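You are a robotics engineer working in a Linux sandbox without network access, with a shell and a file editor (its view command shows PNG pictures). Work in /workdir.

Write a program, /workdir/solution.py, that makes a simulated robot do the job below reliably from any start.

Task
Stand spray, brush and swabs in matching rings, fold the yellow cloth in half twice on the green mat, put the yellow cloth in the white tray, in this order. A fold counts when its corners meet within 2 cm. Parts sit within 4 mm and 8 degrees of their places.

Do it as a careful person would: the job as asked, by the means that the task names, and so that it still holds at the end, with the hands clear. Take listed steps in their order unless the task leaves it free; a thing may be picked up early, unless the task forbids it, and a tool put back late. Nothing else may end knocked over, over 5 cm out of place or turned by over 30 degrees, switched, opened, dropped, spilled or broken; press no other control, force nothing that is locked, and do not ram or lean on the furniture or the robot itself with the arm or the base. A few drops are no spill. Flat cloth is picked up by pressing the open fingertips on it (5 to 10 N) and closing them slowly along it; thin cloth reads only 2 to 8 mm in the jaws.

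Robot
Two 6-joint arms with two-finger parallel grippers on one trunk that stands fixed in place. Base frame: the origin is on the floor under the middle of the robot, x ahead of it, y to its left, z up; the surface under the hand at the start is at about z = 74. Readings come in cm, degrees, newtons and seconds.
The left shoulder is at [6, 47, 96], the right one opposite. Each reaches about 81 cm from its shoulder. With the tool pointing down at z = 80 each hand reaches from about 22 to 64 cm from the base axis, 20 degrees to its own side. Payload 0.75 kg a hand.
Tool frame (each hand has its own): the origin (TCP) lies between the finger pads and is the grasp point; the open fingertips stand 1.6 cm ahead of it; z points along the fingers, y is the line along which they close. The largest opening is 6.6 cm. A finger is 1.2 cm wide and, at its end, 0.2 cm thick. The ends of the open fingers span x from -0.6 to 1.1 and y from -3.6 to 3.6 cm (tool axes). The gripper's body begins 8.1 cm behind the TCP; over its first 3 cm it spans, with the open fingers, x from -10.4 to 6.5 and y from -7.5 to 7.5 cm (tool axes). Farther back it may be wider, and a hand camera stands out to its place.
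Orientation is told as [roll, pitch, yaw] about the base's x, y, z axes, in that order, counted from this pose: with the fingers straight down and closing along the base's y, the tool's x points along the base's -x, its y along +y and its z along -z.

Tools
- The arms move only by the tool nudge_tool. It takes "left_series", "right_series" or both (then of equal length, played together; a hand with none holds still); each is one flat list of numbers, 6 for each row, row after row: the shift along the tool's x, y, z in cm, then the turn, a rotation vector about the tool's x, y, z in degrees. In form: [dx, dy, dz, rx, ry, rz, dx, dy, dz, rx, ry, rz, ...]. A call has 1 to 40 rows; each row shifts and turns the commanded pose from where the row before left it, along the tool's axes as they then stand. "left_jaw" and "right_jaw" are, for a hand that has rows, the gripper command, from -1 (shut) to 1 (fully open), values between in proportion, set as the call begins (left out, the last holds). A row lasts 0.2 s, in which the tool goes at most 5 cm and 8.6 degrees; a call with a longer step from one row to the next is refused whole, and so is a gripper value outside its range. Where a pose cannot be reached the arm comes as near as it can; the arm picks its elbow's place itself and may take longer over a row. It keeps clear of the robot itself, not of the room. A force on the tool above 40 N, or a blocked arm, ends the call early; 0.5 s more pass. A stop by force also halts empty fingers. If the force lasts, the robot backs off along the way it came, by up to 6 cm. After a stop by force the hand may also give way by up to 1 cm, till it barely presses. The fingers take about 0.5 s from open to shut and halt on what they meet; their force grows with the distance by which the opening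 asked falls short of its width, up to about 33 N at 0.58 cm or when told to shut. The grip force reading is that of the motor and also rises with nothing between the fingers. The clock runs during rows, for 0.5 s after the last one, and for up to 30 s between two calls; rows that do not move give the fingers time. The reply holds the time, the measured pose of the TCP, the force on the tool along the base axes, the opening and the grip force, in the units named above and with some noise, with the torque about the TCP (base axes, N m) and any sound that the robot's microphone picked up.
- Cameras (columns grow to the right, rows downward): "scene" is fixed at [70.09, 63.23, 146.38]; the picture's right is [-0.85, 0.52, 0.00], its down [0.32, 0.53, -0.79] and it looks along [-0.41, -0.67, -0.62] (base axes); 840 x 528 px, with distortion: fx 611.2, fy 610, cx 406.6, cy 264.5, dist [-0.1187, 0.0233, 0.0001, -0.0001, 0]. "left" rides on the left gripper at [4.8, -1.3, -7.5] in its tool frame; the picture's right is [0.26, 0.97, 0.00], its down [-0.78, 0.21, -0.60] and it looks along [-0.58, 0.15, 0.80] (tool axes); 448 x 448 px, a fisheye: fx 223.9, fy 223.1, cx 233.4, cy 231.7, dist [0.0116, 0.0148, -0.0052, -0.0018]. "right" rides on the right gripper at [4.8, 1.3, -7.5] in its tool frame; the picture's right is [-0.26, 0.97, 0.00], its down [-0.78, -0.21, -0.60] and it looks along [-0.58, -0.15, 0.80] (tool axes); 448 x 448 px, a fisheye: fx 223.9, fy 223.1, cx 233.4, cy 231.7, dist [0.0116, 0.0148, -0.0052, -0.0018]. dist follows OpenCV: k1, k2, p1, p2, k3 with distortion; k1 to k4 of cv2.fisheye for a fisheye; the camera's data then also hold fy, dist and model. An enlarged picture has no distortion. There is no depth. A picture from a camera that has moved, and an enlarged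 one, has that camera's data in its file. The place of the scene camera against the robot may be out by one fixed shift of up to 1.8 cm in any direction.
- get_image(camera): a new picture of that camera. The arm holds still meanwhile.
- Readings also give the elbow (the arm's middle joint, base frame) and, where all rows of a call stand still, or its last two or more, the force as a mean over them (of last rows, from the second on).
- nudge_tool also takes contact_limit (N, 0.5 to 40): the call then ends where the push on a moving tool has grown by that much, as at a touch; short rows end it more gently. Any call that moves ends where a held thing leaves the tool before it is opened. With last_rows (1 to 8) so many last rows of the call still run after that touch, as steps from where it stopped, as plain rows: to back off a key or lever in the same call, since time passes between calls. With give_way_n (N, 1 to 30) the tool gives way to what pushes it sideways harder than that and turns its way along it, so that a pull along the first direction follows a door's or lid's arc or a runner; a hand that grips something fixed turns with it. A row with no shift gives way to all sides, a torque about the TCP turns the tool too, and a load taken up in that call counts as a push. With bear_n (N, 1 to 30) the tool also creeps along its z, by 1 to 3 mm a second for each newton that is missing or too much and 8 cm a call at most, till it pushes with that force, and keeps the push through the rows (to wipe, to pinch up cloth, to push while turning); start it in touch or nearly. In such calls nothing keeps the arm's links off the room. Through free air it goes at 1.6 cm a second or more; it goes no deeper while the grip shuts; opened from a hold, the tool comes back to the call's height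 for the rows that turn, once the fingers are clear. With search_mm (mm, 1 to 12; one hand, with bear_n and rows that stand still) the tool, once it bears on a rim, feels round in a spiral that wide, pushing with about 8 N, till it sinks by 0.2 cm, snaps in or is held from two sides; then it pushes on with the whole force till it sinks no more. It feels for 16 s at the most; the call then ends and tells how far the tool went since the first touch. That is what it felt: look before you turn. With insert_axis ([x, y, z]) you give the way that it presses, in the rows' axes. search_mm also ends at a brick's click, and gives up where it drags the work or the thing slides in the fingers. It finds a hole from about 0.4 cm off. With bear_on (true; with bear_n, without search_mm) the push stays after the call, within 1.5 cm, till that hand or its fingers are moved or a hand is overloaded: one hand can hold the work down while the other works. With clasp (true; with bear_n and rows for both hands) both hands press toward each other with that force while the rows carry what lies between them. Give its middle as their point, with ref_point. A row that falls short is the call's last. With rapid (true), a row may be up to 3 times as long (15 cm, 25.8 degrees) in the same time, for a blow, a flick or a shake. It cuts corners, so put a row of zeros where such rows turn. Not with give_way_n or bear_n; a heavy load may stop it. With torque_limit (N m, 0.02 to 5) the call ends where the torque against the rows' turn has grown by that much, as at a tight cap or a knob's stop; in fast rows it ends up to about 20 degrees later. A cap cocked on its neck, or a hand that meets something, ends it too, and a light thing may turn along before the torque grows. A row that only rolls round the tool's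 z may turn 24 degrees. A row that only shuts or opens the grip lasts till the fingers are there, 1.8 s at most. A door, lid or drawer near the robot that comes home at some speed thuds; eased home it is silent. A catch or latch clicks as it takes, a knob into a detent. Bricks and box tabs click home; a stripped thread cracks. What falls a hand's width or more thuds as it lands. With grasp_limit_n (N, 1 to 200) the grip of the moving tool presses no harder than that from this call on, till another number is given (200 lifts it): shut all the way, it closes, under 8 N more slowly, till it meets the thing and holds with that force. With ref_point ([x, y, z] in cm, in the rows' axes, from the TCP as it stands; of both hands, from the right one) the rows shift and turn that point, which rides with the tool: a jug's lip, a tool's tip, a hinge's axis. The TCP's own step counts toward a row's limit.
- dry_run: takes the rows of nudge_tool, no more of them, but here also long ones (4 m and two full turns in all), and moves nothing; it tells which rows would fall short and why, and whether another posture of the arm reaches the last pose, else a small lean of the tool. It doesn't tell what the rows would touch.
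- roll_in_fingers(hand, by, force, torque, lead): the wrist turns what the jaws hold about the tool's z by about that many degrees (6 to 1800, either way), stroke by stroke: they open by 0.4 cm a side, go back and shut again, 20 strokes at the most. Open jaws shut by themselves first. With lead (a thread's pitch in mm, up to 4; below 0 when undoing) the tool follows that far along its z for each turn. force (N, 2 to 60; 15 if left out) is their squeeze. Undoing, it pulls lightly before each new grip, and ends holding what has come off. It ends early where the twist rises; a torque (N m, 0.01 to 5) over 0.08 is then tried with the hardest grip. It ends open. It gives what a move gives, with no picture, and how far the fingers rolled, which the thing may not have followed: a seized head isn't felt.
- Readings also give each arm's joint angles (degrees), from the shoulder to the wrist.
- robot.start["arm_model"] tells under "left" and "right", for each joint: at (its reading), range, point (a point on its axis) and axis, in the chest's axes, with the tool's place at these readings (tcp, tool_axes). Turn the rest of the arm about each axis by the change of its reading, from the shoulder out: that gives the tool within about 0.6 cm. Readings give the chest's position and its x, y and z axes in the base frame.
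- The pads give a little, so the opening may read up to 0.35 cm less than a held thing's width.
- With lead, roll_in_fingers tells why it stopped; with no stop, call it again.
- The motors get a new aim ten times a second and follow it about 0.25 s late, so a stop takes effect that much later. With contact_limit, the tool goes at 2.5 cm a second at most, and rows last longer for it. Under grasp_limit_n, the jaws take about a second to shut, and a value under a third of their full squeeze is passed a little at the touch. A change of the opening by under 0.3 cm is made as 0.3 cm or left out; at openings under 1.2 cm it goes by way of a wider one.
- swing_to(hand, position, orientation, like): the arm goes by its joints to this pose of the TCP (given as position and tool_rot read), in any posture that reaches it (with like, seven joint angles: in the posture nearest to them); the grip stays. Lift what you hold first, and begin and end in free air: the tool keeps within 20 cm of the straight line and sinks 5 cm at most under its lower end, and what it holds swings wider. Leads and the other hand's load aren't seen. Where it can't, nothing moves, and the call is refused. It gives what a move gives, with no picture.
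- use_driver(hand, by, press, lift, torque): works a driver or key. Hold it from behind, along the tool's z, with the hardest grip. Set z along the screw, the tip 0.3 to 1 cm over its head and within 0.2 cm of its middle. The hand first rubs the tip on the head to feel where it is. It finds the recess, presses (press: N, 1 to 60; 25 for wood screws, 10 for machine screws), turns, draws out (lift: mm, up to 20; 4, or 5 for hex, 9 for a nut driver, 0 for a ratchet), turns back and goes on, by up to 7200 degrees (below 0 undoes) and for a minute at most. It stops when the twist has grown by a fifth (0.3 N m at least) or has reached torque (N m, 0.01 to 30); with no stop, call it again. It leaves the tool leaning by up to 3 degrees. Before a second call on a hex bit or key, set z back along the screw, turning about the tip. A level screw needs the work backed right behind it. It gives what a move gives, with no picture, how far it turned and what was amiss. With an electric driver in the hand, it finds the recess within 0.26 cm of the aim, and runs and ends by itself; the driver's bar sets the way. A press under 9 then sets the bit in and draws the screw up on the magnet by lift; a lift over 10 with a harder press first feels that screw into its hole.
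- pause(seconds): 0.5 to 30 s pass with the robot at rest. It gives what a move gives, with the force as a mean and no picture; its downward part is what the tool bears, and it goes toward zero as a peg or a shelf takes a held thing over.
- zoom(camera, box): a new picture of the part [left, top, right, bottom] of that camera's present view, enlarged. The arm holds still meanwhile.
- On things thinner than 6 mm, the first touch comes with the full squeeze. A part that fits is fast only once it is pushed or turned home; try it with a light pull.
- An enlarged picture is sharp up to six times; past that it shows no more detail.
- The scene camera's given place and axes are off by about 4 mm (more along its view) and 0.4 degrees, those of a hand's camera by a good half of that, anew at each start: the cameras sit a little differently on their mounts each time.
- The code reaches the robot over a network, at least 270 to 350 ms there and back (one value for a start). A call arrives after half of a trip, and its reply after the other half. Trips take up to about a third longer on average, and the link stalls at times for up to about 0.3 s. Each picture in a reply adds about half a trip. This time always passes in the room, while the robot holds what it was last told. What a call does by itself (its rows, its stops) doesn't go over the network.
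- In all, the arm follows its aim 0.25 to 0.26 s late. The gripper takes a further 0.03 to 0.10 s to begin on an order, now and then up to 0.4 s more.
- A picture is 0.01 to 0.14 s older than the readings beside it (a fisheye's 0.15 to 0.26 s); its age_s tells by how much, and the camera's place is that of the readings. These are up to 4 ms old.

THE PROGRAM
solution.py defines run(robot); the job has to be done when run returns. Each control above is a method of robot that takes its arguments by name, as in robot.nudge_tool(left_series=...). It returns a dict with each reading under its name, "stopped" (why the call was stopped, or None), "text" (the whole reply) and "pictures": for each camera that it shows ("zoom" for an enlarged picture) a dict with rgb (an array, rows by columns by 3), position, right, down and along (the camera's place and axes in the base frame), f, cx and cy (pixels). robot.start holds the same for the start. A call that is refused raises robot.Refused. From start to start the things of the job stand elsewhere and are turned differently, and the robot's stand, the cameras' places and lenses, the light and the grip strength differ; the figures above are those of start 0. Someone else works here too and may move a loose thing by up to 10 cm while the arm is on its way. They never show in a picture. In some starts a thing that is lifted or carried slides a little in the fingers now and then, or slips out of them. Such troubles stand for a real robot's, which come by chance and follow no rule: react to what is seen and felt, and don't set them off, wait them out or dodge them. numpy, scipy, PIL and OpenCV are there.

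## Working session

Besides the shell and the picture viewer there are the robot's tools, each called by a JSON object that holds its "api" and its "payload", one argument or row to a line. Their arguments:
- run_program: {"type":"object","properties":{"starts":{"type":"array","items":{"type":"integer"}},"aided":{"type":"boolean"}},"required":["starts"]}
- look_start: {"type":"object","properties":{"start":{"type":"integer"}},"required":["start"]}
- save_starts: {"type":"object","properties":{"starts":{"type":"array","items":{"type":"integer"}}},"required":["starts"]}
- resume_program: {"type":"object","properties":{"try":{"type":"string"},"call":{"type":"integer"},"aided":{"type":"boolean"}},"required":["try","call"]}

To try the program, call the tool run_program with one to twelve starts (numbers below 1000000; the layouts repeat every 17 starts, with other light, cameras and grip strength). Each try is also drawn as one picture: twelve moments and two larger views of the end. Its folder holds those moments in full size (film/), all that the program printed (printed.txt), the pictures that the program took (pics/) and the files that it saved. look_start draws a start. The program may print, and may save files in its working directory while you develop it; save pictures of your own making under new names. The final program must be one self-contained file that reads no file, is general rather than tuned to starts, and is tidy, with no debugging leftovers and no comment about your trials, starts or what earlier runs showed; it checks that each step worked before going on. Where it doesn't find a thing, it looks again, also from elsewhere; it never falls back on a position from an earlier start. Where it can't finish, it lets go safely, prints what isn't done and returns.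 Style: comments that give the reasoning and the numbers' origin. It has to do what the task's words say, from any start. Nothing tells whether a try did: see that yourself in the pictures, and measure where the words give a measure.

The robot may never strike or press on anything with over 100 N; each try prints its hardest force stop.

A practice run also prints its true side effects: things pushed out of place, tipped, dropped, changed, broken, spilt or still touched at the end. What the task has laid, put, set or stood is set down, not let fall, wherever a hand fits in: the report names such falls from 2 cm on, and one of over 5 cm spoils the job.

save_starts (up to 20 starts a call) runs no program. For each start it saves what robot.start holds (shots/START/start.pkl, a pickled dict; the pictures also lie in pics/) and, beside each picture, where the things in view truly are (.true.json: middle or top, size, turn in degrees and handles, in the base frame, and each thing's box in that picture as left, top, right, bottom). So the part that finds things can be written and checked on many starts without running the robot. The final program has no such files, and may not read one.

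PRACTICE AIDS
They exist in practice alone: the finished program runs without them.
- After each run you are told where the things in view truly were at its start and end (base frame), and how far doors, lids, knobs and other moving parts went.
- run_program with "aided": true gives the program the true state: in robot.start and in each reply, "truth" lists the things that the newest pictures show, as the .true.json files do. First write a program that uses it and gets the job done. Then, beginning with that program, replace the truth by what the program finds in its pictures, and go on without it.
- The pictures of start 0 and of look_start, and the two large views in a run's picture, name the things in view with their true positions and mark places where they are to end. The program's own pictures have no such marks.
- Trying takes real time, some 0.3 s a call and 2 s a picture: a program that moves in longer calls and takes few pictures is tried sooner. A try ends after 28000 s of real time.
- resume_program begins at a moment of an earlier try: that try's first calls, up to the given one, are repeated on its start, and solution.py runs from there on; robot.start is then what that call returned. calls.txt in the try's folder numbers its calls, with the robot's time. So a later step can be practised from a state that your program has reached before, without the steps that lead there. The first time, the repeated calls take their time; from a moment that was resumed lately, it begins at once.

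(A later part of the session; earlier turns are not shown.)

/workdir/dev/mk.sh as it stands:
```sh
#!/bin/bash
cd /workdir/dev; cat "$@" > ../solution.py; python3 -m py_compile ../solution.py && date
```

```bash
cd /workdir/src; cat g_cloth.py x_two.py x_iron.py
```

```text
# ---------------------------------------------------------------- seeing the cloth

LAYER = 0.2   # the cloth's thickness


def cloth_border(view, z):
    """The cloth's outline in a view, laid on a level: points and outward normals."""
    pixels, normals, within, beyond = border(view, is_yellow, np.array([1.0, 0.0, -1.0]))
    points, normals = on_level(view, pixels, normals, z)
    # A dark grey neighbour is a finger or an arm in front of the cloth, not its edge.
    keep = view.shows(points + 0.3 * normals) & (is_green(beyond) | (beyond.max(1) > 0.45 * within.max(1)))
    return points[keep], normals[keep]


def cloth_outline(views, middle, z):
    """The outline of what is yellow in some view and green in none; None if that is no more than a scrap."""
    step, half = 0.2, 36
    grid = table_grid(middle, half, step) + UP * (z - TABLE)
    yellow, green = np.zeros((2, len(grid)), bool)
    for view in views:
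        colours, shown = view.colours(grid), view.shows(grid)
        yellow |= is_yellow(colours) & shown
        green |= is_green(colours) & shown
    side = round(len(grid) ** 0.5)
    area = cv2.morphologyEx((yellow & ~green).reshape(side, side).astype(np.uint8), cv2.MORPH_OPEN, np.ones((3, 3)))
    LOG.image(np.dstack([area * 255, yellow.reshape(side, side) * np.uint8(255), green.reshape(side, side) * np.uint8(100)]).transpose(1, 0, 2)[::-1, ::-1].copy(), 'map')  # dbg
    contour = max(cv2.findContours(area, cv2.RETR_EXTERNAL, cv2.CHAIN_APPROX_NONE)[0], key=cv2.contourArea, default=None)
    if contour is None or cv2.contourArea(contour) * step ** 2 < 80:
        return None
    return grid.reshape(side, side, 3)[contour[:, 0, 1], contour[:, 0, 0]]


class Sheet:
    """The cloth as it lies, open or folded: a four-sided figure.

    Its corners are counted from the near left one: near left, near right, far right, far left.
    """

    def __init__(self, outline):
        self.outline = outline
        yaw = (cv2.minAreaRect(outline[:, :2].astype(np.float32))[2] + 45) % 90 - 45
        self.away, self.left = heading(yaw), heading(yaw + 90)
        self.normals = [(a * self.away, b * self.left) for a, b in ((-1, 1), (-1, -1), (1, -1), (1, 1))]
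        self.corners = np.array([outline[np.argmax(outline @ (a + b))] for a, b in self.normals])
        self.middle = self.corners.mean(0)
        self.size = np.ptp(outline @ self.away), np.ptp(outline @ self.left)


def corner_in(view, guess, normals, reach):
    """Where two edges with about these normals meet near a guess; None if they don't show there."""
    points, outward = cloth_border(view, guess[2])
    corner = guess
    for band in (reach, reach, 0.7, 0.5, 0.5):
        shift = np.zeros(3)
        for normal, other in (normals, normals[::-1]):
            along, out = (corner - points) @ other, (points - corner) @ normal
            # The edges wave over a hand's length, so only their last 5 cm count.
            use = (outward @ normal > 0.8) & (np.abs(out) < band + 0.2 * along) & (along > 0.4) & (along < 5)
            if use.sum() < 5 or np.ptp(along[use]) < 1.2:
                return None
            shift += normal * np.polyfit(along[use], out[use], 1)[1]
        corner = corner + shift
    return corner


# ---------------------------------------------------------------- handling the cloth

def smooth_step(x):
    x = np.clip(x, 0, 1)
    return x * x * (3 - 2 * x)


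def mirrored(vector, normal):
    return vector - 2 * (vector @ normal) * normal


def level(vector):
    return at_height(vector, 0)


class Touch:
    """A hand's stance on the cloth: one fingertip on `spot`, the other toward `out` from it.

    A positive roll lowers the outer fingertip. Of the two yaws that close along `out`, the nearer to `yaw` is taken.
    """

    def __init__(self, hand, spot, out, yaw, roll=0.0, lean=0):
        self.hand, self.spot, self.out, self.roll = hand, spot, out, roll
        self.yaw = min((bearing(out) + 90, bearing(out) - 90), key=lambda choice: abs(wrap(choice - yaw)))
        outward = 1 if abs(wrap(self.yaw - bearing(spot - hand.shoulder))) < 90 else -1
        # Both tips must touch, so the tool may lean only in the plane of its pads: as little as reach allows.
        # The soft joints make 8 N from a command about 4 cm under the surface, so that has to be in reach too.
        for self.lean in outward * np.arange(lean, 47, 2):
            self.axes = self.rolled(roll)
            self.tip = np.array([np.clip(0.06 * self.lean, -0.6, 0.6), 0, TIP])   # leaning, a tip stands on its corner
            if all(hand.reaches(self.pose(spot + UP * height - out, self.axes)) for height in (-4.5, 5)):
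                break

    def rolled(self, roll):
        return turn(np.cross(UP, self.out) * roll) @ tool_axes(self.yaw, self.lean)

    def pose(self, point, axes):
        return point - axes @ self.tip, axes

    def within_reach(self, point, axes):
        """The pose with the tips at a point, leant away from the shoulder as far as reach asks for."""
        hinge = heading(bearing(point - self.hand.shoulder) - 90)
        for lean in range(50):
            pose = self.pose(point, turn(hinge * lean) @ axes)
            if self.hand.stretch(pose) < -2.0 and self.hand.shoulder_is_free(pose):
                break
        return pose

    def middle(self, opening):
        """Where the middle between the tips belongs at an opening: the inner one on its spot, neither in the mat."""
        rise, run = opening * np.sin(np.radians(self.roll)), opening * np.cos(np.radians(self.roll))
        return at_height(self.spot + self.out * run / 2, max(self.spot[2], MAT_TOP + rise) - rise / 2)

    @property
    def point(self):
        """The middle between the fingertips."""
        return self.hand.pose[0] + self.hand.pose[1] @ self.tip


def bearing_down(touches, force):
    """The options of a call that presses straight down, however the tools lean."""
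    return {"bear_n": force, "insert_axis": unit(sum(-UP @ t.hand.pose[1] for t in touches)).round(3).tolist()}


def hands_of(touches):
    return [touch.hand for touch in touches]


class Folder:
    def __init__(self, bench):
        self.bench, self.rig = bench, bench.rig

    def see(self, layers):
        """The cloth from both hands, shut and well above it, and from the scene camera."""
        bench, rig = self.bench, self.rig
        bench.travel({hand: (bench.mat.middle + [-11, 15 * hand.side, 20], tool_axes(0)) for hand in rig.hands},
                     jaws={hand: 0 for hand in rig.hands}, step=4.0)
        views = [bench.locate(hand) for hand in rig.hands] + [rig.look()]
        outline = cloth_outline(views, bench.mat.middle, MAT_TOP + layers * LAYER)
        if outline is None:
            raise Trouble("the yellow cloth was not found")
        sheet = Sheet(outline); LOG.keep('see', *views)  # dbg
        return sheet

    def hover(self, touches, opening):
        """Bring hands over their spots, and let their cameras tell where they truly are."""
        self.bench.travel({t.hand: t.pose(t.middle(opening) + UP * 4.5, t.axes) for t in touches},
                          jaws={t.hand: opening for t in touches})
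        return [self.bench.locate(t.hand) for t in touches]

    def press(self, touches, opening, force):
        """Set the fingertips down. Where they stop tells the hand's height better than its camera did."""
        self.rig.move({t.hand: [t.pose(t.middle(opening) + UP * height, t.axes) for height in (2.5, -0.2)]
                       for t in touches}, step=0.6, pressing=True)
        self.rig.stay(hands_of(touches), 7, **bearing_down(touches, force))
        for t in touches:
            miss = t.point - t.middle(opening)
            P('  touch', t.hand.name, t.lean, miss, LOG.calls[-1][t.hand.name]['F'])  # dbg
            t.hand.correct(-UP * (miss[2] + 0.07), np.eye(3))   # the cloth gives a little
            t.spot = t.spot + level(miss)

    def sweep(self, touches, opening, force):
        """Shut by small steps while the hands follow, so that the inner fingers stay put."""
        drifts = []  # dbg
        for narrower in [*np.arange(opening - 0.7, 1.15, -0.7), 0]:   # the gripper takes no finer steps under 1.2
            self.rig.push({t.hand: at_height(t.middle(narrower) - t.point, (t.middle(narrower) - t.middle(opening))[2])
                           for t in touches}, 2, jaws={t.hand: narrower for t in touches}, grasp_limit_n=200,
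                          **bearing_down(touches, force))
            opening = narrower
            drifts.append([round(float((t.point - t.middle(t.hand.opening)) @ t.out), 1) for t in touches])  # dbg
        self.rig.stay(hands_of(touches), 3, jaws={t.hand: 0 for t in touches})
        P('  swept', *zip(*drifts), [t.hand.opening for t in touches])  # dbg

    def lift(self, touches, height):
        """Pressing has crept the command down by an unknown length, so it is taken back until the tips rise."""
        for _ in range(5):
            for t in touches:
                t.hand.goal = t.hand.read
            self.rig.move({t.hand: [raised(t.hand.pose, max(height, 1.0))] for t in touches}, step=1.0)
            touches = [t for t in touches if t.point[2] < t.spot[2] + height / 3]
            if not touches:
                break
def CORNERS(rig, look=True):
    if look: rig.look()
    return np.array(TRUE('yellow cloth'))

def SCENE(rig, tag, point, m=18):
    v = rig.look(); LOG.image(rig.enlarge(None, v, [point], m).rgb, tag)

def STRIP(rig, tag, away):
    c = CORNERS(rig); f = np.array([away, np.cross(UP, away), UP])
    P(tag, 'c0', c[0], '0-3', (f @ (c[0] - c[3])).round(1), '1-2', (f @ (c[1] - c[2])).round(1), 'top', LOG.truth['yellow cloth']['top_z']); return c

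def STACK(rig, tag, away, look=True):
    c = CORNERS(rig, look)[[3, 0, 1, 2]]; d = c - c[0]
    P(tag, 'x', (d @ away).round(1)[1:], 'y', (d @ np.cross(UP, away)).round(1)[1:], 'z', d[1:, 2].round(1), 'max %.1f' % max(length(a - b) for a in c for b in c), 'top', LOG.truth['yellow cloth']['top_z'])

def rel(t, c):
    d = c - t.point; return np.array([d @ t.out, d @ np.cross(UP, t.out), d[2]]).round(1)

def nip(F, hand, middle, along, w, ks, yaw, skew, want):
    rig = F.rig; force = 8; out = turn(UP * skew) @ along
    for attempt in range(4):
        t = Touch(hand, at_height(middle - out * w / 2, MAT_TOP + LAYER), out, yaw)
        F.hover([t], w); F.press([t], w, force); p0 = t.point; gs = []
        c = CORNERS(rig, False); before = (c[ks[0]] + c[ks[1]]) / 2
        for _ in range(3):
            st = rig.stay([hand], 14, jaws={hand: 0}, grasp_limit_n=7.9, **bearing_down([t], force)); gs.append(hand.opening)
            if not st: break
        rig.stay([hand], 3, jaws={hand: 0}, grasp_limit_n=200); g = hand.opening
        F.lift([t], 2.0); s = rig.look(); c = CORNERS(rig, False); off = ((c[ks[0]] + c[ks[1]]) / 2 - t.point) @ along
        v = rig.look(hand); LOG.keep('nip_' + hand.name, v, s, point=t.point)
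        P('NIP', hand.name, attempt, gs[-2:], g, hand.opening, 'aim err %.2f' % ((p0 - before) @ along), 'ASYM %.2f' % off, 'span %.1f' % length(c[ks[0]] - c[ks[1]]))
        if hand.opening > 0.12 and (abs(off + want) < 0.5 or attempt > 1):
            t.axes = turn(-UP * skew) @ t.axes; return t
        t.spot = at_height(t.point, MAT_TOP + LAYER); F.press([t], 0, 4)
        rig.stay([hand], 4, jaws={hand: w + 0.5}, **bearing_down([t], 4)); F.lift([t], 3); c = CORNERS(rig)
        m = (c[ks[0]] + c[ks[1]]) / 2; middle = middle + along * ((m - middle) @ along + want + np.clip(off, -0.2, 0.2))
    raise Trouble('no nip')

def rim_in(view, guess, out, z):
    pts, ns = cloth_border(view, z); side = np.cross(UP, out)
    use = (ns @ out > 0.7) & (np.abs((pts - guess) @ side) < 1.5) & (np.abs((pts - guess) @ out) < 2.0)
    return guess + out * np.median((pts[use] - guess) @ out) if use.sum() > 3 else guess

def pinch(F, rims, out, yaws, d, layers, roll, force, lean=0):
    rig = F.rig; z = MAT_TOP + layers * LAYER * 0.8; w = (d + 1.0) / np.cos(np.radians(roll))
    for attempt in range(3):
        ts = [Touch(h, at_height(rim - out * d, z), out, yaws[h], roll, lean) for h, rim in rims.items()]
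        for t, v in zip(ts, F.hover(ts, w)):
            r = rim_in(v, rims[t.hand], out, MAT_TOP + 0.15); P('  rim', r - rims[t.hand]); rims[t.hand] = r; t.spot = at_height(r - out * d, z); LOG.keep('hover_' + t.hand.name, v)
        F.press(ts, w, force); F.sweep(ts, w, force)
        if all(t.hand.opening > 0.12 for t in ts):
            F.lift(ts, 1.0); s = rig.look()
            for t in ts:
                v = rig.look(t.hand); zz = rig.enlarge(t.hand, v, [t.point], 6); c = CORNERS(rig, False)
                P('PINCHED', t.hand.name, attempt, t.lean, t.hand.opening, 'd %.1f' % ((rims[t.hand] - t.spot) @ out), *(('c1', rel(t, c[1]), 'c2', rel(t, c[2])) if layers == 2 else ()))
                LOG.image(zz.rgb, 'pinch'); LOG.keep('pinch', v, zz, s, point=t.point)
            return ts
        P('EMPTY'); rig.stay(hands_of(ts), 2, jaws={t.hand: 3 for t in ts}); F.lift(ts, 3)
    raise Trouble('no pinch')

def lay(F, ts, ends, yaw, u, hang, extra, power, clear):
    rig = F.rig; high = ends[0][2] + hang + clear; axes = [turn(UP * yaw) @ t.axes for t in ts]; starts = [t.point for t in ts]
    rig.move({t.hand: [t.within_reach(at_height(p, z), t.axes) for z in np.linspace(p[2], high, 5)] for t, p in zip(ts, starts)}, step=1.2, hold=1)
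    m0, m1 = np.mean(starts, 0), np.mean(ends, 0) - u * (hang + extra)
    def carried(e, p, x): return at_height(m0 + (m1 - m0) * x + turn(UP * yaw * x) @ ((p - m0) * (1 - x) + x * turn(-UP * yaw) @ (e - np.mean(ends, 0))), high)
    rig.move({t.hand: [t.within_reach(carried(e, p, x), turn(UP * yaw * x) @ t.axes) for x in np.linspace(0.05, 1, 20)] for t, e, p in zip(ts, ends, starts)}, step=1.5, hold=1)
    STRIP(rig, '  hang', heading(0))
    s = np.linspace(0, 1, 13)
    def path(t, e, a, ss): return [t.within_reach(e - u * (hang + extra) * (1 - x) + UP * (hang + clear) * (1 - x ** power), a) for x in ss]
    rig.move({t.hand: path(t, e, a, s[1:]) for t, e, a in zip(ts, ends, axes)}, step=1.2, hold=1)
    rig.stay([t.hand for t in ts], 2, jaws={t.hand: 2.4 for t in ts})
    rig.move({t.hand: [t.within_reach(t.point + UP * 5, t.hand.pose[1])] for t in ts}, step=1.0)

def flip2(F, bench, sheet, V):
    rig, R, L, mat = F.rig, bench.right, bench.left, bench.mat; o = sheet.outline
    c = CORNERS(rig, False); c[:, 2] = MAT_TOP; a, b = (c[1] + c[2]) / 2, (c[0] + c[3]) / 2
    away = unit(b - a); right = np.cross(away, UP)
    wide = ((o[np.abs((o - a) @ away - 2.5) < 1] - a) @ right).max()
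    def rim(e):
        m = a + right * e; return m - away * ((o[np.abs((o - m) @ right) < 1] - m) @ -away).max()
    bench.travel({h: (at_height([31, a[1] - 8 + 14 * h.side], TABLE + 18), tool_axes(90 * h.side)) for h in rig.hands}, step=4.0)
    ts = pinch(F, {L: rim(V['e']), R: rim(wide - V['e2'])}, -away, {L: 90, R: -90}, V['d'], 2, V['roll'], 7, lean=V['lean'])
    insets = [level(t.spot - a) for t in ts]; P('  insets', *insets, 'wide %.1f' % wide)
    SCENE(rig, 'both', (ts[0].point + ts[1].point) / 2 + UP * 3, 13); k = STRIP(rig, '  pinched', away)
    if V['pull']:
        rig.move({t.hand: [t.pose(at_height(t.spot - away * x, MAT_TOP + z), t.rolled(r)) for x, z, r in ((0.5, 3, t.roll), (V['pull'], 3.5, 0))] for t in ts}, step=1.0, hold=1)
        k = STRIP(rig, '  pulled', away)
    ps = [t.point for t in ts]; r0 = 0 if V['pull'] else V['roll']
    def targets(k):
        b = (k[0] + k[3]) / 2; return [at_height(b + mirrored(i, away) + away * V['over'], MAT_TOP + 1.1) for i in insets]
    ends = targets(k)
    rolls = [next((r for r in range(0, 45, 2) if t.hand.reaches(t.pose(e + away * 3.5, t.rolled(r)))), 45) for t, e in zip(ts, ends)]; P('  rolls', rolls)
    def pose(n, x):
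        t = ts[n]; f = x if x < 0.5 else 0.5 + np.sin(np.pi * (x - 0.5)) / 2
        return t.within_reach(ps[n] + f * (ends[n] - ps[n]) + UP * V['H'] * np.sin(np.pi * x), t.rolled(r0 + (rolls[n] - r0) * f))
    rig.move({t.hand: [pose(n, x) for x in np.linspace(0.05, 0.5, 10)] for n, t in enumerate(ts)}, step=1.2, hold=1); STRIP(rig, '  half', away)
    rig.move({t.hand: [pose(n, x) for x in np.linspace(0.55, 0.8, 6)] for n, t in enumerate(ts)}, step=1.2, hold=1); LOG.keep('near', bench.locate(L), bench.locate(R), rig.look())
    k = STRIP(rig, '  near', away); ends = targets(k)
    rig.move({t.hand: [pose(n, x) for x in np.linspace(0.85, 0.999, 4)] for n, t in enumerate(ts)}, step=0.8, hold=1)
    SCENE(rig, 'down2', (ts[0].point + ts[1].point) / 2 - away * 3, 13); k2 = CORNERS(rig, False)
    P('  moved', level(k2[0] - k[0]), 'miss', *[t.point - e for t, e in zip(ts, ends)], L.opening, R.opening, 'c1', rel(ts[0], k2[1]), 'c2', rel(ts[0], k2[2]))
    if V['free'] == 'B':
        rig.move({h: [(h.pose[0] + away * 1.6, h.pose[1])] for h in rig.hands}, step=0.6, hold=1, jaws={h: 4.0 for h in rig.hands})
        rig.move({t.hand: [t.within_reach(at_height(t.point + away * 2.5, MAT_TOP + 1.6), t.hand.pose[1])] for t in ts}, step=0.6)
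    elif V['free'] == 'A':
        rig.move({h: [(h.pose[0] + away * 0.7 + UP * 0.3, h.pose[1])] for h in rig.hands}, step=0.5, hold=1, jaws={h: 2.6 for h in rig.hands})
    else:
        o0 = 0.3
        for o in (2.2, 4.2, 6.2):
            rig.move({t.hand: [(t.hand.pose[0] + (o - o0) / 2 * t.hand.pose[1][:, 1] * np.sign(t.hand.pose[1][:, 1] @ away), t.hand.pose[1])] for t in ts}, step=0.6, jaws={h: o for h in rig.hands}); o0 = o
    STACK(rig, '  opened', away)
    rig.move({t.hand: [t.within_reach(t.point + UP * 5.5, t.hand.pose[1])] for t in ts}, step=1.0)
    rig.move({h: [(h.pose[0] + UP * 7 - right * 6 * h.side - away * 6, h.pose[1])] for h in rig.hands}, step=2)
    return away

def transfer(F, bench, sheet, V):
    rig, R = F.rig, bench.right
    for views in bench.overviews(bench.beyond_tray()):
        if bench.see_tray(views): break
    tray = bench.tray; o = sheet.outline; out, side = -sheet.away, sheet.left
    middle = out * ((o @ out).max() + (o @ out).min()) / 2 + side * ((o @ side).max() + (o @ side).min()) / 2 + UP * MAT_TOP
    rim = middle + out * ((o[np.abs((o - middle) @ side) < 1] - middle) @ out).max()
    roll, d, force = V['T']
    t, = pinch(F, {R: rim}, out, {R: 90}, d, 4, roll, force); STACK(rig, '  gripped', -out, False)
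    u = heading(tray.yaw - 90); yaw = wrap(bearing(u) - bearing(out)); end = at_height(tray.well + u * (8.2 - d + 0.3), TRAY_FLOOR + 1.0)
    Lt = 11; c0 = level(t.spot - out * Lt); c1 = level(end - u * (Lt + 2))
    s = np.linalg.solve(np.c_[out[:2], u[:2]], (c1 - c0)[:2]); knee = c0 + out * s[0]; r = min(s); P('  legs', s)
    def at(x):
        a, b = knee - out * r, knee + u * r
        c = (1 - x) ** 2 * a + 2 * x * (1 - x) * knee + x * x * b; dd = unit((1 - x) * (knee - a) + x * (b - knee))
        return c + dd * Lt, wrap(bearing(dd) - bearing(out))
    H = V['HT']; path = [t.within_reach(at_height(t.spot, MAT_TOP + 3), t.axes)]
    for x in np.linspace(0.05, 1, 20):
        q, y = at(x); path.append(t.within_reach(at_height(q, MAT_TOP + 3 + (H - 3) * smooth_step(x / 0.6)), turn(UP * y) @ turn(np.cross(UP, out) * roll * (1 - x)) @ tool_axes(t.yaw, t.lean * (1 - x))))
    axes = tool_axes(t.yaw + yaw)
    rig.move({R: path[:13]}, step=1.0, hold=1); SCENE(rig, 'curve', t.point - UP * 3, 17); STACK(rig, '  curve', -turn(UP * at(0.6)[1]) @ out, False)
    rig.move({R: path[13:] + [t.within_reach(at_height(end - u * 5, MAT_TOP + H), axes)]}, step=1.0, hold=1); SCENE(rig, 'overT', t.point - UP * 3 - u * 4, 17); STACK(rig, '  over', -u, False)
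    LOG.keep('overT', bench.locate(R), rig.look())
    rig.move({R: [t.within_reach(end - u * 5 * (1 - x) + UP * (MAT_TOP + H - end[2]) * (1 - x ** 1.4), axes) for x in np.linspace(0.2, 1, 5)]}, step=1.0, hold=1)
    STACK(rig, '  laid', -u)
    rig.stay([R], 2, jaws={R: 2.4})
    rig.move({R: [raised(R.pose, 6)]}, step=1.0)
    bench.travel({R: (at_height(tray.well + [6, 2, 0], TABLE + 18), tool_axes(0))}, jaws={R: 6.6})
    v = rig.look(R); z = rig.enlarge(R, v, [tray.well], 12); LOG.image(z.rgb, 'TRAY'); LOG.keep('TRAY', v, z, rig.look())
    STACK(rig, 'TRAY', -u, False); P('well', tray.well, LOG.truth['yellow cloth']['centre'], TRUE('white tray'))

def run(robot):
    robot = LOG.wrap(robot)
    try:
        V = dict(e=3.0, e2=2.4, H=9, d=4.0, roll=11, lean=20, free='ABC'[VAR % 3], pull=(0, 6)[VAR // 3 % 2], over=-1.0, skew=(8, -8)[VAR // 6 % 2], T=((20, 2.2, 4), (14, 2.6, 5))[VAR % 2], HT=7); P('V', V)
        bench = Bench(robot); bench.survey(); rig = bench.rig; mat = bench.mat
        F = Folder(bench); sheet = F.see(1); hands = rig.hands; L, R = hands
        away, left = heading(mat.yaw), heading(mat.yaw + 90); cs = CORNERS(rig, False)
        mids = [(cs[0] + cs[3]) / 2 - sheet.left * 1.6 - sheet.away * 0.1, (cs[1] + cs[2]) / 2 + sheet.left * 1.6 + sheet.away * 0.1]
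        ts = [nip(F, h, m, sheet.away, 4.45, ks, 90, V['skew'], 0) for h, m, ks in zip(hands, mids, ((0, 3), (1, 2)))]
        half = length(mids[0] - mids[1]) / 2; yaw = wrap(mat.yaw - bearing(ts[0].point - ts[1].point))
        centre = mat.middle + left * (-0.5 - mat.middle[1]) - away * 2.4
        ends = [centre + away * half * h.side + UP * 0.6 for h in hands]
        lay(F, ts, ends, yaw, -left, 16.1 - 2.4, 5, 1.4, 2.0)
        sheet = F.see(2); STRIP(rig, 'FOLD1', away)
        away = flip2(F, bench, sheet, V)
        c = CORNERS(rig); STACK(rig, 'FOLD2', away, False)
        bench.travel({L: (at_height(c[0] + [2, 5, 0], TABLE + 14), tool_axes(20, 10)), R: (at_height([40, -12], TABLE + 17), tool_axes(0))}, step=4.0, jaws={L: 6.6})
        v = bench.locate(L); z = rig.enlarge(L, v, [c[0] - [3, 3, 0]], 7); LOG.image(z.rgb, 'FOLD2_left'); s = rig.look(); zs = rig.enlarge(None, s, [c[0]], 6); LOG.keep('FOLD2', v, z, s, zs)
        sheet = F.see(4); bench.travel({L: bench.parked(L)}, step=4.0)
        transfer(F, bench, sheet, V)
    except Exception as e:
        import traceback; P('TROUBLE', traceback.format_exc()[-700:])
    finally:
        LOG.save()
def run(robot):
    robot = LOG.wrap(robot)
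    try:
        s0 = _pickle.load(open('/workdir/shots/2/start.pkl', 'rb')); robot.start.setdefault('arm_model', s0['arm_model'])
        for k in ('chest position', 'chest axes'): robot.start.setdefault(k, s0[k])
        bench = Bench(robot); bench.survey(); rig = bench.rig; F = Folder(bench); L, R = rig.hands; away = heading(0)
        bench.travel({R: bench.parked(R)}, step=4.0)
        STACK(rig, 'START', away)
        def look(tag):
            c = CORNERS(rig); bench.travel({L: (at_height(c[0] + [2, 5, 0], TABLE + 14), tool_axes(20, 10))}, step=4.0)
            v = bench.locate(L); LOG.image(rig.enlarge(L, v, [c[0] - [3, 5, 0]], 8).rgb, tag); STACK(rig, tag, away)
        for tag, force, wait, dy in (('wipe', 3, 0, 1.0), ('hold', 10, 8, 1.0), ('hold2', 10, 0, 4.0)):
            c = CORNERS(rig); spot = at_height(c[2] - [2.2, dy, 0], MAT_TOP + 0.8)
            t = Touch(L, spot, heading(90), 0); F.hover([t], 0)
            rig.move({L: [t.pose(spot + UP * z + away * x, t.axes) for x, z in ((0, 3), (0, 0.5), (2.9, 0.3))]}, step=0.5, hold=1); STACK(rig, '  over', away)
            rig.stay([L], 8 + wait * 4, **bearing_down([t], force)); STACK(rig, '  pressed', away); P(t.point - c[2]); t.spot = t.point
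            F.lift([t], 3); STACK(rig, '  lifted', away); look(tag)
        rig.robot.pause(seconds=20); look('later')
    except Exception as e:
        import traceback; P('TROUBLE', traceback.format_exc()[-700:])
    finally:
        LOG.save()
```

```bash
cd /workdir/src; cat c_mat.py e_bench.py f_items.py z_items.py mk.sh
```

```text
# ---------------------------------------------------------------- the mat as a landmark

def border(view, matches, weights):
    """The border of one colour's area to a fraction of a pixel: pixels, outward normals, colours within and beyond.

    The weights on red, green and blue make a measure that is high on that colour and low on its neighbours.
    """
    area = matches(cv2.GaussianBlur(view.rgb, (0, 0), 1.0)).astype(np.uint8)
    area = cv2.morphologyEx(area, cv2.MORPH_OPEN, np.ones((3, 3), np.uint8))
    contours = [c[:, 0] for c in cv2.findContours(area, cv2.RETR_LIST, cv2.CHAIN_APPROX_NONE)[0] if len(c) > 30]
    pixels = np.concatenate(contours + [np.zeros((1, 2))])[::2]
    soft = cv2.GaussianBlur(area.astype(np.float32), (0, 0), 2)
    normals = -unit(view.sample(np.dstack([cv2.Sobel(soft, -1, 1, 0), cv2.Sobel(soft, -1, 0, 1)]), pixels))
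    steps = np.linspace(-2.5, 3.5, 13)
    profile = view.sample(view.smooth, pixels[:, None] + steps[:, None] * normals[:, None])
    # The edge lies where the measure has fallen half way: the area under its normalised profile.
    chroma = profile @ weights
    high, low = chroma[:, :2].mean(1), chroma[:, -2:].mean(1)
    share = np.clip((chroma - low[:, None]) / np.maximum(high - low, 1)[:, None], 0, 1)
    offset = steps[0] + (share[:, 1:] + share[:, :-1]).sum(1) * (steps[1] - steps[0]) / 2
    keep = (high - low > 0.55 * high) & ((pixels > 5) & (pixels < view.size - 6)).all(1)
    return ((pixels + offset[:, None] * normals)[keep], normals[keep],
            profile[keep, :2].mean(1), profile[keep, -2:].mean(1))


def mat_border(view):
    """Where the green meets the grey table. A darker neighbour is a finger or an arm in front of the mat."""
    pixels, normals, within, beyond = border(view, is_green, np.array([-1.0, 1.0, 0.0]))
    keep = (beyond.max(1) > 0.7 * within.max(1)) & (hsv(beyond)[1] < 0.25)
    return pixels[keep], normals[keep]


def on_level(view, pixels, normals, z):
    """Border pixels and their normals, laid on a level."""
    points = view.on_level(pixels, z)
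    return points, unit(np.cross(UP, view.on_level(pixels + normals[:, ::-1] * [-1, 1], z) - points))


class Mat:
    def __init__(self, middle, yaw):
        self.middle, self.yaw = at_height(middle, MAT_TOP), yaw

    def outline(self):
        steps = np.arange(-MAT_SIZE / 2, MAT_SIZE / 2, 0.1)[:, None]
        normals = [heading(self.yaw + 90 * k) for k in range(4)]
        points = [self.middle + n * MAT_SIZE / 2 + steps * np.cross(UP, n) for n in normals]
        return np.concatenate(points), np.repeat(normals, len(steps), 0)

    def holds(self, points, margin=0.0):
        local = (points - self.middle) @ turn(UP * self.yaw)
        return np.abs(local[..., :2]).max(-1) < MAT_SIZE / 2 + margin


def find_mat(view):
    """The square of the mat's size on which most of the green border lies, or None."""
    points, normals = on_level(view, *mat_border(view), MAT_TOP)
    near = length(points[:, :2]) < 110   # no farther than the arms could work
    points, normals = points[near], normals[near]
    best, most = None, 60
    for yaw in np.arange(-45, 45, 0.5):
        middle, support = np.zeros(3), []
        for axis in (heading(yaw), heading(yaw + 90)):
            facing = normals @ axis
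            votes = (points @ axis - np.sign(facing) * MAT_SIZE / 2)[np.abs(facing) > 0.95]
            if len(votes) < 15:
                break
            # Opposite edges may disagree by 1 cm, as the camera's given height is off by up to 2 cm.
            apart = np.abs(votes[:, None] - votes)
            agree = votes[apart[np.argmax((apart < 1.5).sum(1))] < 1.5]
            middle += axis * agree.mean()
            support.append(np.exp(-(apart / 0.3) ** 2).sum() ** 0.5)
        if len(support) == 2 and sum(support) > most:
            best, most = Mat(middle, yaw), sum(support)
    return best


def register(view, mat, about, spread):
    """The shift and turn (about a point) that lay the mat's border in a view on its known outline.

    spread: how far the camera may be off, in cm and degrees. Also returns the number of points that fit.
    """
    pixels, normals = mat_border(view)
    rays, outward = view.rays(pixels), view.rays(pixels + normals)
    rays, outward = rays[rays[:, 2] < -0.15], outward[rays[:, 2] < -0.15]
    if len(rays) < 30:
        return np.zeros(3), np.eye(3), 0
    points, lines = mat.outline()
    tree, prior, error = cKDTree(points), np.diag(np.repeat(spread, 3) ** -2.0), np.zeros(6)
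    # Each round trusts only points within so many pixels of their line: wide first, then narrow.
    for scale in (25, 15, 10, 6, 4, 2.5, 1.5, 1, 1, 1):
        rotation = turn(error[3:])
        arm = rotation @ (view.eye - about)
        eye, ray, beside = about + arm + error[:3], rays @ rotation.T, outward @ rotation.T
        slant = np.maximum(-ray[:, 2], 0.03)
        apart, nearest = tree.query(eye + ray * ((eye[2] - MAT_TOP) / slant)[:, None])
        sight, normal = points[nearest] - eye, lines[nearest]
        # The miss is the ray's angle to the plane through the eye and the outline's tangent.
        plane = unit(np.cross(np.cross(UP, normal), sight))
        plane *= np.sign((plane * normal).sum(1))[:, None]
        distance = length(sight)[:, None]
        miss = (plane * ray).sum(1) * view.f[0]
        slopes = view.f[0] * np.c_[plane / distance, np.radians(np.cross(ray, plane) + np.cross(arm, plane) / distance)]
        same_side = (unit(beside - ray) * plane).sum(1) > 0.7
        close = apart < 3 * scale * distance[:, 0] / view.f[0] / slant + 0.1
        weights = same_side * close / (1 + (miss / scale) ** 2) ** 2
        weighted = slopes.T * weights / (2 * scale) ** 2
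        error -= np.linalg.solve(weighted @ slopes + prior, weighted @ miss + prior @ error)
    return error[:3], turn(error[3:]), int((weights > 0.25).sum())


# ---------------------------------------------------------------- what is known of the bench

TRAVEL = TABLE + 16.5   # at this height of the TCP the whole hand clears the standing spray
GOOD_FIT = 0.55         # a right fit has 0.7 and more of its outline on edges, a wrong one under 0.5


class Bench:
    """Where the mat, the tray and the loose items were last seen, and the ways to look for them."""

    def __init__(self, robot):
        self.rig = Rig(robot)
        self.left, self.right = self.rig.hands
        self.mat = self.tray = None
        self.places = {}     # (foot, axis) of each item that isn't in its ring
        self.filled = []     # the items that are

    def locate(self, hand, spread=(0.4, 1.5)):
        """Correct a hand's pose by what its camera sees of the mat; returns the corrected view."""
        view = self.rig.look(hand)
        about = hand.pose[0]
        shift, rotation, count = register(view, self.mat, about, spread)
        P('locate', hand.name, shift, turn_vector(rotation), count)  # dbg
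        if count < 60:
            return view
        hand.correct(shift, rotation)
        return view.moved(shift, rotation, about)

    def survey(self):
        """Find the mat, and calibrate all three cameras on it."""
        scene = self.rig.look()
        self.mat = find_mat(scene)
        if self.mat is None:
            # The arms may hide it: with the hands apart, any of the cameras will do.
            self.rig.move({hand: [(np.array([32, 22 * hand.side, TABLE + 30]), tool_axes(0))] for hand in self.rig.hands})
            scene = self.rig.look()
            self.mat = find_mat(scene) or find_mat(self.rig.look(self.left)) or find_mat(self.rig.look(self.right))
        if self.mat is None:
            raise Trouble("the green mat was not found")
        self.rig.move({hand: [(self.mat.middle + [-10, 13 * hand.side, 18], tool_axes(0))] for hand in self.rig.hands},
                      step=4.5, hold=1)
        for hand in self.rig.hands:
            self.locate(hand, (2.0, 5.0))
        # The arms know the base frame better than the scene camera does, so the mat is placed by them.
        common = at_height((self.left.shift + self.right.shift) / 2, 0)
        self.mat = Mat(self.mat.middle - common, self.mat.yaw)
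        for hand in self.rig.hands:
            hand.correct(-common, np.eye(3))
        self.rig.scene_error = register(scene, self.mat, scene.eye, (2.0, 0.5))[:2]
        P('mat', self.mat.middle, self.mat.yaw, self.left.shift, self.right.shift)  # dbg

    def parked(self, hand):
        """A pose beside the mat's near corner, out of the other hand's way."""
        return self.mat.middle + [-15, 28 * hand.side, 22], tool_axes(0)

    def travel(self, poses, **options):
        """Take hands to poses by way of the travelling height."""
        def lifted(pose):
            return at_height(pose[0], max(pose[0][2], TRAVEL)), pose[1]

        return self.rig.move({hand: [lifted(hand.pose), lifted(pose), pose] for hand, pose in poses.items()},
                             hold=1, **options)

    def overview(self, spot):
        """Views of a spot from the right hand, above and in front of it, and from the scene camera."""
        hand = self.right
        yaw = bearing(spot - hand.shoulder)
        self.travel({hand: (at_height(spot, TABLE + 19) - heading(yaw) * 9, tool_axes(yaw, 25))},
                    jaws={hand: FULL_OPENING}, step=4.0)
        return [self.locate(hand), self.rig.look()]

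    def overviews(self, spot):
        """One overview after another: first of a spot, then of the places round it."""
        for offset in ((0, 0), (4, 13), (4, -13), (-14, 8), (-14, -14), (0, 0)):
            yield self.overview(spot + np.r_[offset, 0])

    def work_area(self):
        """The table as far as the right hand reaches."""
        grid = table_grid(self.right.shoulder, 80, 0.4)
        return grid[(length(grid - at_height(self.right.shoulder, TABLE)) < 80) & (grid[:, 0] > 20)]

    def see_tray(self, views):
        """Follow the tray in the first view, or else look for it anew in all. Tells whether it was seen."""
        for anew in (False, True):
            guess = find_tray(views, self.work_area(), self.filled) if anew else self.tray
            if guess is not None:
                tray, fit = guess.fitted(views[:1])
                P('tray', anew, tray.foot, round(tray.yaw, 1), round(fit, 2), TRUE('white tray'))  # dbg
                if fit > GOOD_FIT:
                    self.tray = tray
                    return True
        return False

    def beyond_tray(self):
        """The spot from which the rings and the things behind them show in one picture."""
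        self.tray = self.tray or find_tray([self.rig.look()], self.work_area(), self.filled)
        if self.tray is None:
            return self.mat.middle + [8, -MAT_SIZE * 0.8, 0]   # the right arm's own part of the table
        return self.tray.foot + heading(self.tray.yaw) * 8

    def see_items(self, views):
        """Note which items stand in their rings and where the others are; those not seen are forgotten."""
        grid = self.work_area()
        grid = grid[~self.tray.holds(grid, 0.5) & (length(grid - self.tray.foot) < 40)]
        self.places = {}
        for item in ITEMS:
            if item in self.filled:
                continue
            foot, mark = find_standing(views, item, grid)
            if mark > 0.3:
                foot, _, fit = fit_item(views[:1], item, foot, UP, (1, 1, 0.3), 0.1, 0.8)
                P('found', item.name, foot, round(mark, 2), round(fit, 2), TRUE(NAMES[item.name]))  # dbg
                if fit > GOOD_FIT:
                    self.places[item] = foot, UP

    def obstacles(self, but=None):
        return np.concatenate([self.tray.surface()] + [item.surface(*place) for item, place in self.places.items()
                                                       if item is not but])


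# ---------------------------------------------------------------- standing an item in its ring

PAD = np.array([0.0, 0.0, 0.6])   # the middle of the pads' flat ends, in the tool frame
SQUEEZE = 25                      # newtons: firm, and under the full 33 that could dent a thin tube


class Stander:
    """Takes one item with the right hand and stands it in its ring."""

    def __init__(self, bench, item):
        self.bench, self.rig, self.hand, self.item = bench, bench.rig, bench.right, item
        self.held = None   # foot and axis in the tool frame

    def run(self):
        for _ in range(5):
            self.find()
            if self.pick() and self.carry() and self.insert() and self.is_home():
                self.bench.filled.append(self.item)
                return
        raise Trouble(f"the {self.item.name} could not be stood in its ring")

    def find(self):
        for views in self.bench.overviews(self.bench.beyond_tray()):
            if self.bench.see_tray(views):
                self.bench.see_items(views)
                if self.item in self.bench.places:
                    return
        raise Trouble(f"the {self.item.name} or the tray was not found")

    def grip_pose(self, foot, axes):
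        return foot + UP * self.item.grip - axes @ PAD, axes

    def plan_grip(self, foot):
        """The axes and opening that leave most room round the upright item.

        The tool leans 25 degrees or more in the plane of its pads: that gives reach, keeps the pads along
        the item, lifts the housing over its top and shows its foot to the camera.
        """
        hand, others, radial = self.hand, self.bench.obstacles(self.item), bearing(foot - self.hand.shoulder)
        best = -np.inf, None, None
        for yaw in radial + np.arange(-70, 71, 7):
            for lean in range(25, 55, 3):
                pose = self.grip_pose(foot, tool_axes(yaw, lean))
                if not (hand.reaches(pose) and hand.reaches(raised(pose, 8))):
                    continue
                for play in (1.1, 0.8, 0.5):
                    opening = 2 * (self.item.radius + play)
                    room = min(clearance(p, opening, others) for p in (pose, backed(pose, 2), backed(pose, 5)))
                    mark = min(room, 1.2) + 0.6 * play - 0.004 * abs(yaw - radial) - 0.015 * lean
                    if mark > best[0]:
                        best = mark, pose[1], opening
                        P_ = np.round([room, yaw, lean, play], 1)  # dbg
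        if best[1] is None:
            raise Trouble(f"the {self.item.name} is out of reach")
        P('plan', self.item.name, P_)  # dbg
        return best[1:]

    def pick(self):
        """Close in on the item with a fresh look before each step, since it may have been moved."""
        hand, rig, item = self.hand, self.rig, self.item
        foot = self.bench.places[item][0]
        axes, opening = self.plan_grip(foot)
        self.bench.travel({hand: backed(self.grip_pose(foot, axes), 9)}, jaws={hand: opening})
        for back, reach in ((3.0, 1.2), (0.0, 0.6), (0.0, 0.6)):
            foot, _, fit = fit_item([rig.look(hand)], item, foot, UP, (0.8, 0.8, 0.4), 0.5, reach)
            P('see', item.name, foot, round(fit, 2), TRUE(NAMES[item.name]))  # dbg
            if fit < GOOD_FIT:
                return self.withdraw(opening)
            pose = backed(self.grip_pose(foot, axes), back)
            if length(pose[0] - hand.pose[0]) > 1:
                rig.move({hand: [pose]}, step=1.5, hold=1)
            elif length(pose[0] - hand.pose[0]) > 0.4:
                # A short step gets lost in the joints' friction; coming down anew lands within 1 mm.
                rig.move({hand: [backed(pose, 2), pose]}, step=1.0, hold=1)
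        self.held = self.in_hand(foot, UP)
        rig.stay([hand], 4, jaws={hand: 0}, grasp_limit_n=SQUEEZE)
        SHOW('gripped', hand)  # dbg
        return self.holding() or self.withdraw(opening)

    def holding(self):
        """The pads give, so the opening reads up to 0.35 cm under the item's width."""
        return -0.5 < self.hand.opening - 2 * self.item.radius < 0.3

    def withdraw(self, opening):
        """Open and back out along the fingers, the way they came. Returns False, for a step that failed."""
        self.rig.stay([self.hand], 4, jaws={self.hand: opening})
        pose = self.hand.pose
        self.rig.move({self.hand: [raised(backed(pose, 2), 1), raised(backed(pose, 8), 2)]}, step=1.2)
        return False

    def in_hand(self, foot, axis):
        point, axes = self.hand.pose
        return (foot - point) @ axes, axis @ axes

    def in_world(self, pose=None):
        point, axes = pose or self.hand.pose
        return point + axes @ self.held[0], axes @ self.held[1]

    def see_held(self):
        """Measure how the item sits in the fingers now; it may have slid or turned in them."""
        item, (foot, axis) = self.item, self.in_world()
        view = self.rig.look(self.hand)
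        grip, hinge = foot + axis * item.grip, self.hand.pose[1][:, 1]
        fits = []
        # It can only slide along itself and turn in the plane of the pads.
        for slid, turned in [(0, 0)] + [(s, t) for s in (0, 1, -1, 2) for t in (0, -10, 10, -20, 20)][1:]:
            axis = turn(hinge * turned) @ self.in_world()[1]
            fits.append(fit_item([view], item, grip - axis * (item.grip + slid), axis, (0.4, 0.4, 0.4), 5.0, 0.8))
            if fits[-1][2] > 0.85:
                break
        foot, axis, _ = max(fits, key=lambda fitted: fitted[2])
        close = self.rig.enlarge(self.hand, view, [foot, foot + axis * item.grip], item.radius + 0.4)
        foot, axis, fit = fit_item([close], item, foot, axis, (0.4, 0.4, 0.4), 5.0, 0.4)
        new = self.in_hand(foot, axis); P('held', item.name, len(fits), round(fit, 2), 'change', new[0] - self.held[0], np.degrees(new[1] - self.held[1]), TRUE(NAMES[item.name]))  # dbg
        if fit > GOOD_FIT:
            self.held = self.in_hand(foot, axis)

    def upright_pose(self, foot, yaw):
        """The pose, at about that yaw, in which the held item stands upright with its foot at a place."""
        axes = tool_axes(yaw, np.degrees(np.arctan2(-self.held[1][0], -self.held[1][2])))
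        axes = turn_between(axes @ self.held[1], UP) @ axes
        return foot - axes @ self.held[0], axes

    def plan_release(self, foot):
        """The yaw that leaves most room to stand the held item at a place, open the fingers and leave."""
        hand, item = self.hand, self.item
        others, radial = self.bench.obstacles(item), bearing(foot - hand.shoulder)
        others = others[length((others - foot)[:, :2]) > item.rim + 0.1]

        def mark(yaw):
            pose = self.upright_pose(foot, yaw)
            if not (hand.reaches(pose) and hand.reaches(raised(pose, 9))):
                return -np.inf
            room = min(clearance(p, 2 * item.radius + 1.4, others) for p in (pose, raised(pose, 3), backed(pose, 3)))
            return min(room, 1.5) - 0.01 * abs(yaw - radial)

        return max(radial + np.arange(-70, 71, 5), key=mark)

    def carry(self):
        """Bring the item over its ring, no higher than the things on the way ask for."""
        hand, item, ring = self.hand, self.item, self.bench.tray.ring(self.item)
        self.yaw, others = self.plan_release(ring), self.bench.obstacles(item)
        near = cKDTree(others)
        for height in (6.5, 9.0, 10.5, 13.5):   # over the rings, the swabs, the brush and the spray
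            start = raised(hand.pose, TABLE + height - self.in_world()[0][2])
            end = self.upright_pose(at_height(ring, TABLE + height), self.yaw)
            way = [blend(start, end, share) for share in np.linspace(0, 1, 15)]
            if all(clearance(pose, hand.opening, others) > 1.5
                   and near.query(item.surface(*self.in_world(pose)))[0].min() > 1.5 for pose in way):
                break
        P('carry', height, round(self.yaw))  # dbg
        self.rig.move({hand: [start, end]}, step=1.8, hold=1)
        return self.holding()

    def see_ring(self, ring):
        """The ring's foot, from a guess that may be 2 cm off; None if it isn't there."""
        def fitted(view, guess, spread, reach):
            view.block(self.item.surface(*self.in_world()), margin=0.01 * view.f[0])
            x, fit = fit_edges([view], lambda x, view: self.item.ring_outline(guess + x, view.eye), spread, reach)
            P('  ring', guess + x, round(fit, 2))  # dbg
            return guess + x, fit

        view = self.rig.look(self.hand)
        offsets = [np.zeros(3)] + [heading(angle) * r for r in (1, 2) for angle in np.arange(0, 360, 60 / r)]
        for offset in offsets:
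            foot, fit = fitted(view, ring + offset, (0.6, 0.6, 0.3), 0.7)
            if fit > 0.65:
                close = self.rig.enlarge(self.hand, view, [foot, foot + UP * RING_HEIGHT], self.item.rim + 0.6)
                foot, fit = fitted(close, foot, (0.3, 0.3, 0.1), 0.4)
                if fit > 0.65:
                    return foot
        return None

    def lower(self, foot, heights, step, **options):
        """Take the upright item's foot through some heights over a place; returns how far it stays above."""
        self.rig.move({self.hand: [self.upright_pose(foot + UP * h, self.yaw) for h in heights]},
                      step=step, hold=1, **options)
        return self.in_world()[0][2] - foot[2] - heights[-1]

    def insert(self):
        """Lower the item into its ring and let go.

        The ring leaves 0.75 mm of play, and the bevel of the item's foot finds it from 2 mm off. The hand's
        camera sees both, so its own error drops out. A foot that lands on the rim stays behind its aim; it
        is lifted, measured again and tried beside.
        """
        bench, item = self.bench, self.item
        ring = bench.tray.ring(item)
        for offset in [np.zeros(3)] * 2 + [heading(angle) * 0.17 for angle in (0, 180, 90, 270, 45, 225)]:
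            if not self.holding():
                return False
            self.see_held()
            ring = self.see_ring(ring)
            if ring is None:
                # The tray has been moved: look from higher up, and go there.
                self.lower(self.in_world()[0], [TABLE + 13.5 - self.in_world()[0][2]], 1.8)
                if bench.see_tray([self.rig.look(self.hand), self.rig.look()]):
                    self.carry()
                ring = bench.tray.ring(item)
                continue
            self.lower(ring + offset, [max(self.in_world()[0][2] - ring[2], RING_HEIGHT + 2), RING_HEIGHT + 1.2], 0.8)
            seen = self.see_ring(ring)
            if seen is None:
                continue
            ring = seen
            behind = self.lower(ring + offset, [RING_HEIGHT + 0.7, RING_HEIGHT - 0.7], 0.25, pressing=True)
            P('ENTER', item.name, offset[:2], self.in_world()[0] - ring, LOG.calls[-1]['right']['F'])  # dbg
            if behind < 0.45 and self.lower(ring, [1.2], 0.4, pressing=True) < 0.6:
                # If it sits high in the fingers, these stop over the rim and it slides down the last millimetres.
                tips = self.hand.pose[0] + finger_corners(self.hand.opening, 1) @ self.hand.pose[1].T
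                lowest = max(RING_HEIGHT + 0.15 + self.in_world()[0][2] - tips[:, 2].min(), -0.2)
                behind = self.lower(ring, [lowest], 0.4, pressing=True)
                P('HOME', self.in_world()[0] - ring, LOG.calls[-1]['right']['F'])  # dbg
                if behind + lowest < 1.2:
                    self.ring = ring
                    self.rig.ease([self.hand])
                    self.withdraw(2 * item.radius + 1.4)
                    return True
            self.lower(ring, [RING_HEIGHT + 2.4], 0.6)
        raise Trouble(f"the {item.name} would not go into its ring")

    def is_home(self):
        """Whether the top of the item's body shows over its ring, seen from 30 degrees above the table."""
        hand, item = self.hand, self.item
        yaw = bearing(self.ring - hand.shoulder)
        self.bench.travel({hand: (at_height(self.ring, TABLE + 12) - heading(yaw) * 14, tool_axes(yaw, 30))},
                          jaws={hand: FULL_OPENING})
        top = self.ring + UP * (item.body - 0.5) + np.outer([-0.4, 0, 0.4], heading(yaw + 90))
        home = coloured([self.rig.look(hand)], item.colour, top)
        P('RESULT', self.item.name, home, TRUE(NAMES[self.item.name]), TRUE('white tray'))  # dbg
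        return home.any()


def run(robot):
    robot = LOG.wrap(robot); LOG.drawing = False
    try:
        bench = Bench(robot)
        bench.survey()
        bench.rig.move({bench.left: [bench.parked(bench.left)]}, step=4.5)
        for item in ITEMS:
            Stander(bench, item).run()
    except Exception as e:
        import traceback; P('TROUBLE', traceback.format_exc()[-900:])
    finally:
        LOG.save()
#!/bin/bash
cd /workdir/src; cat a_base.py dbg.py "$@" > ../solution.py; python3 -m py_compile ../solution.py && date
```

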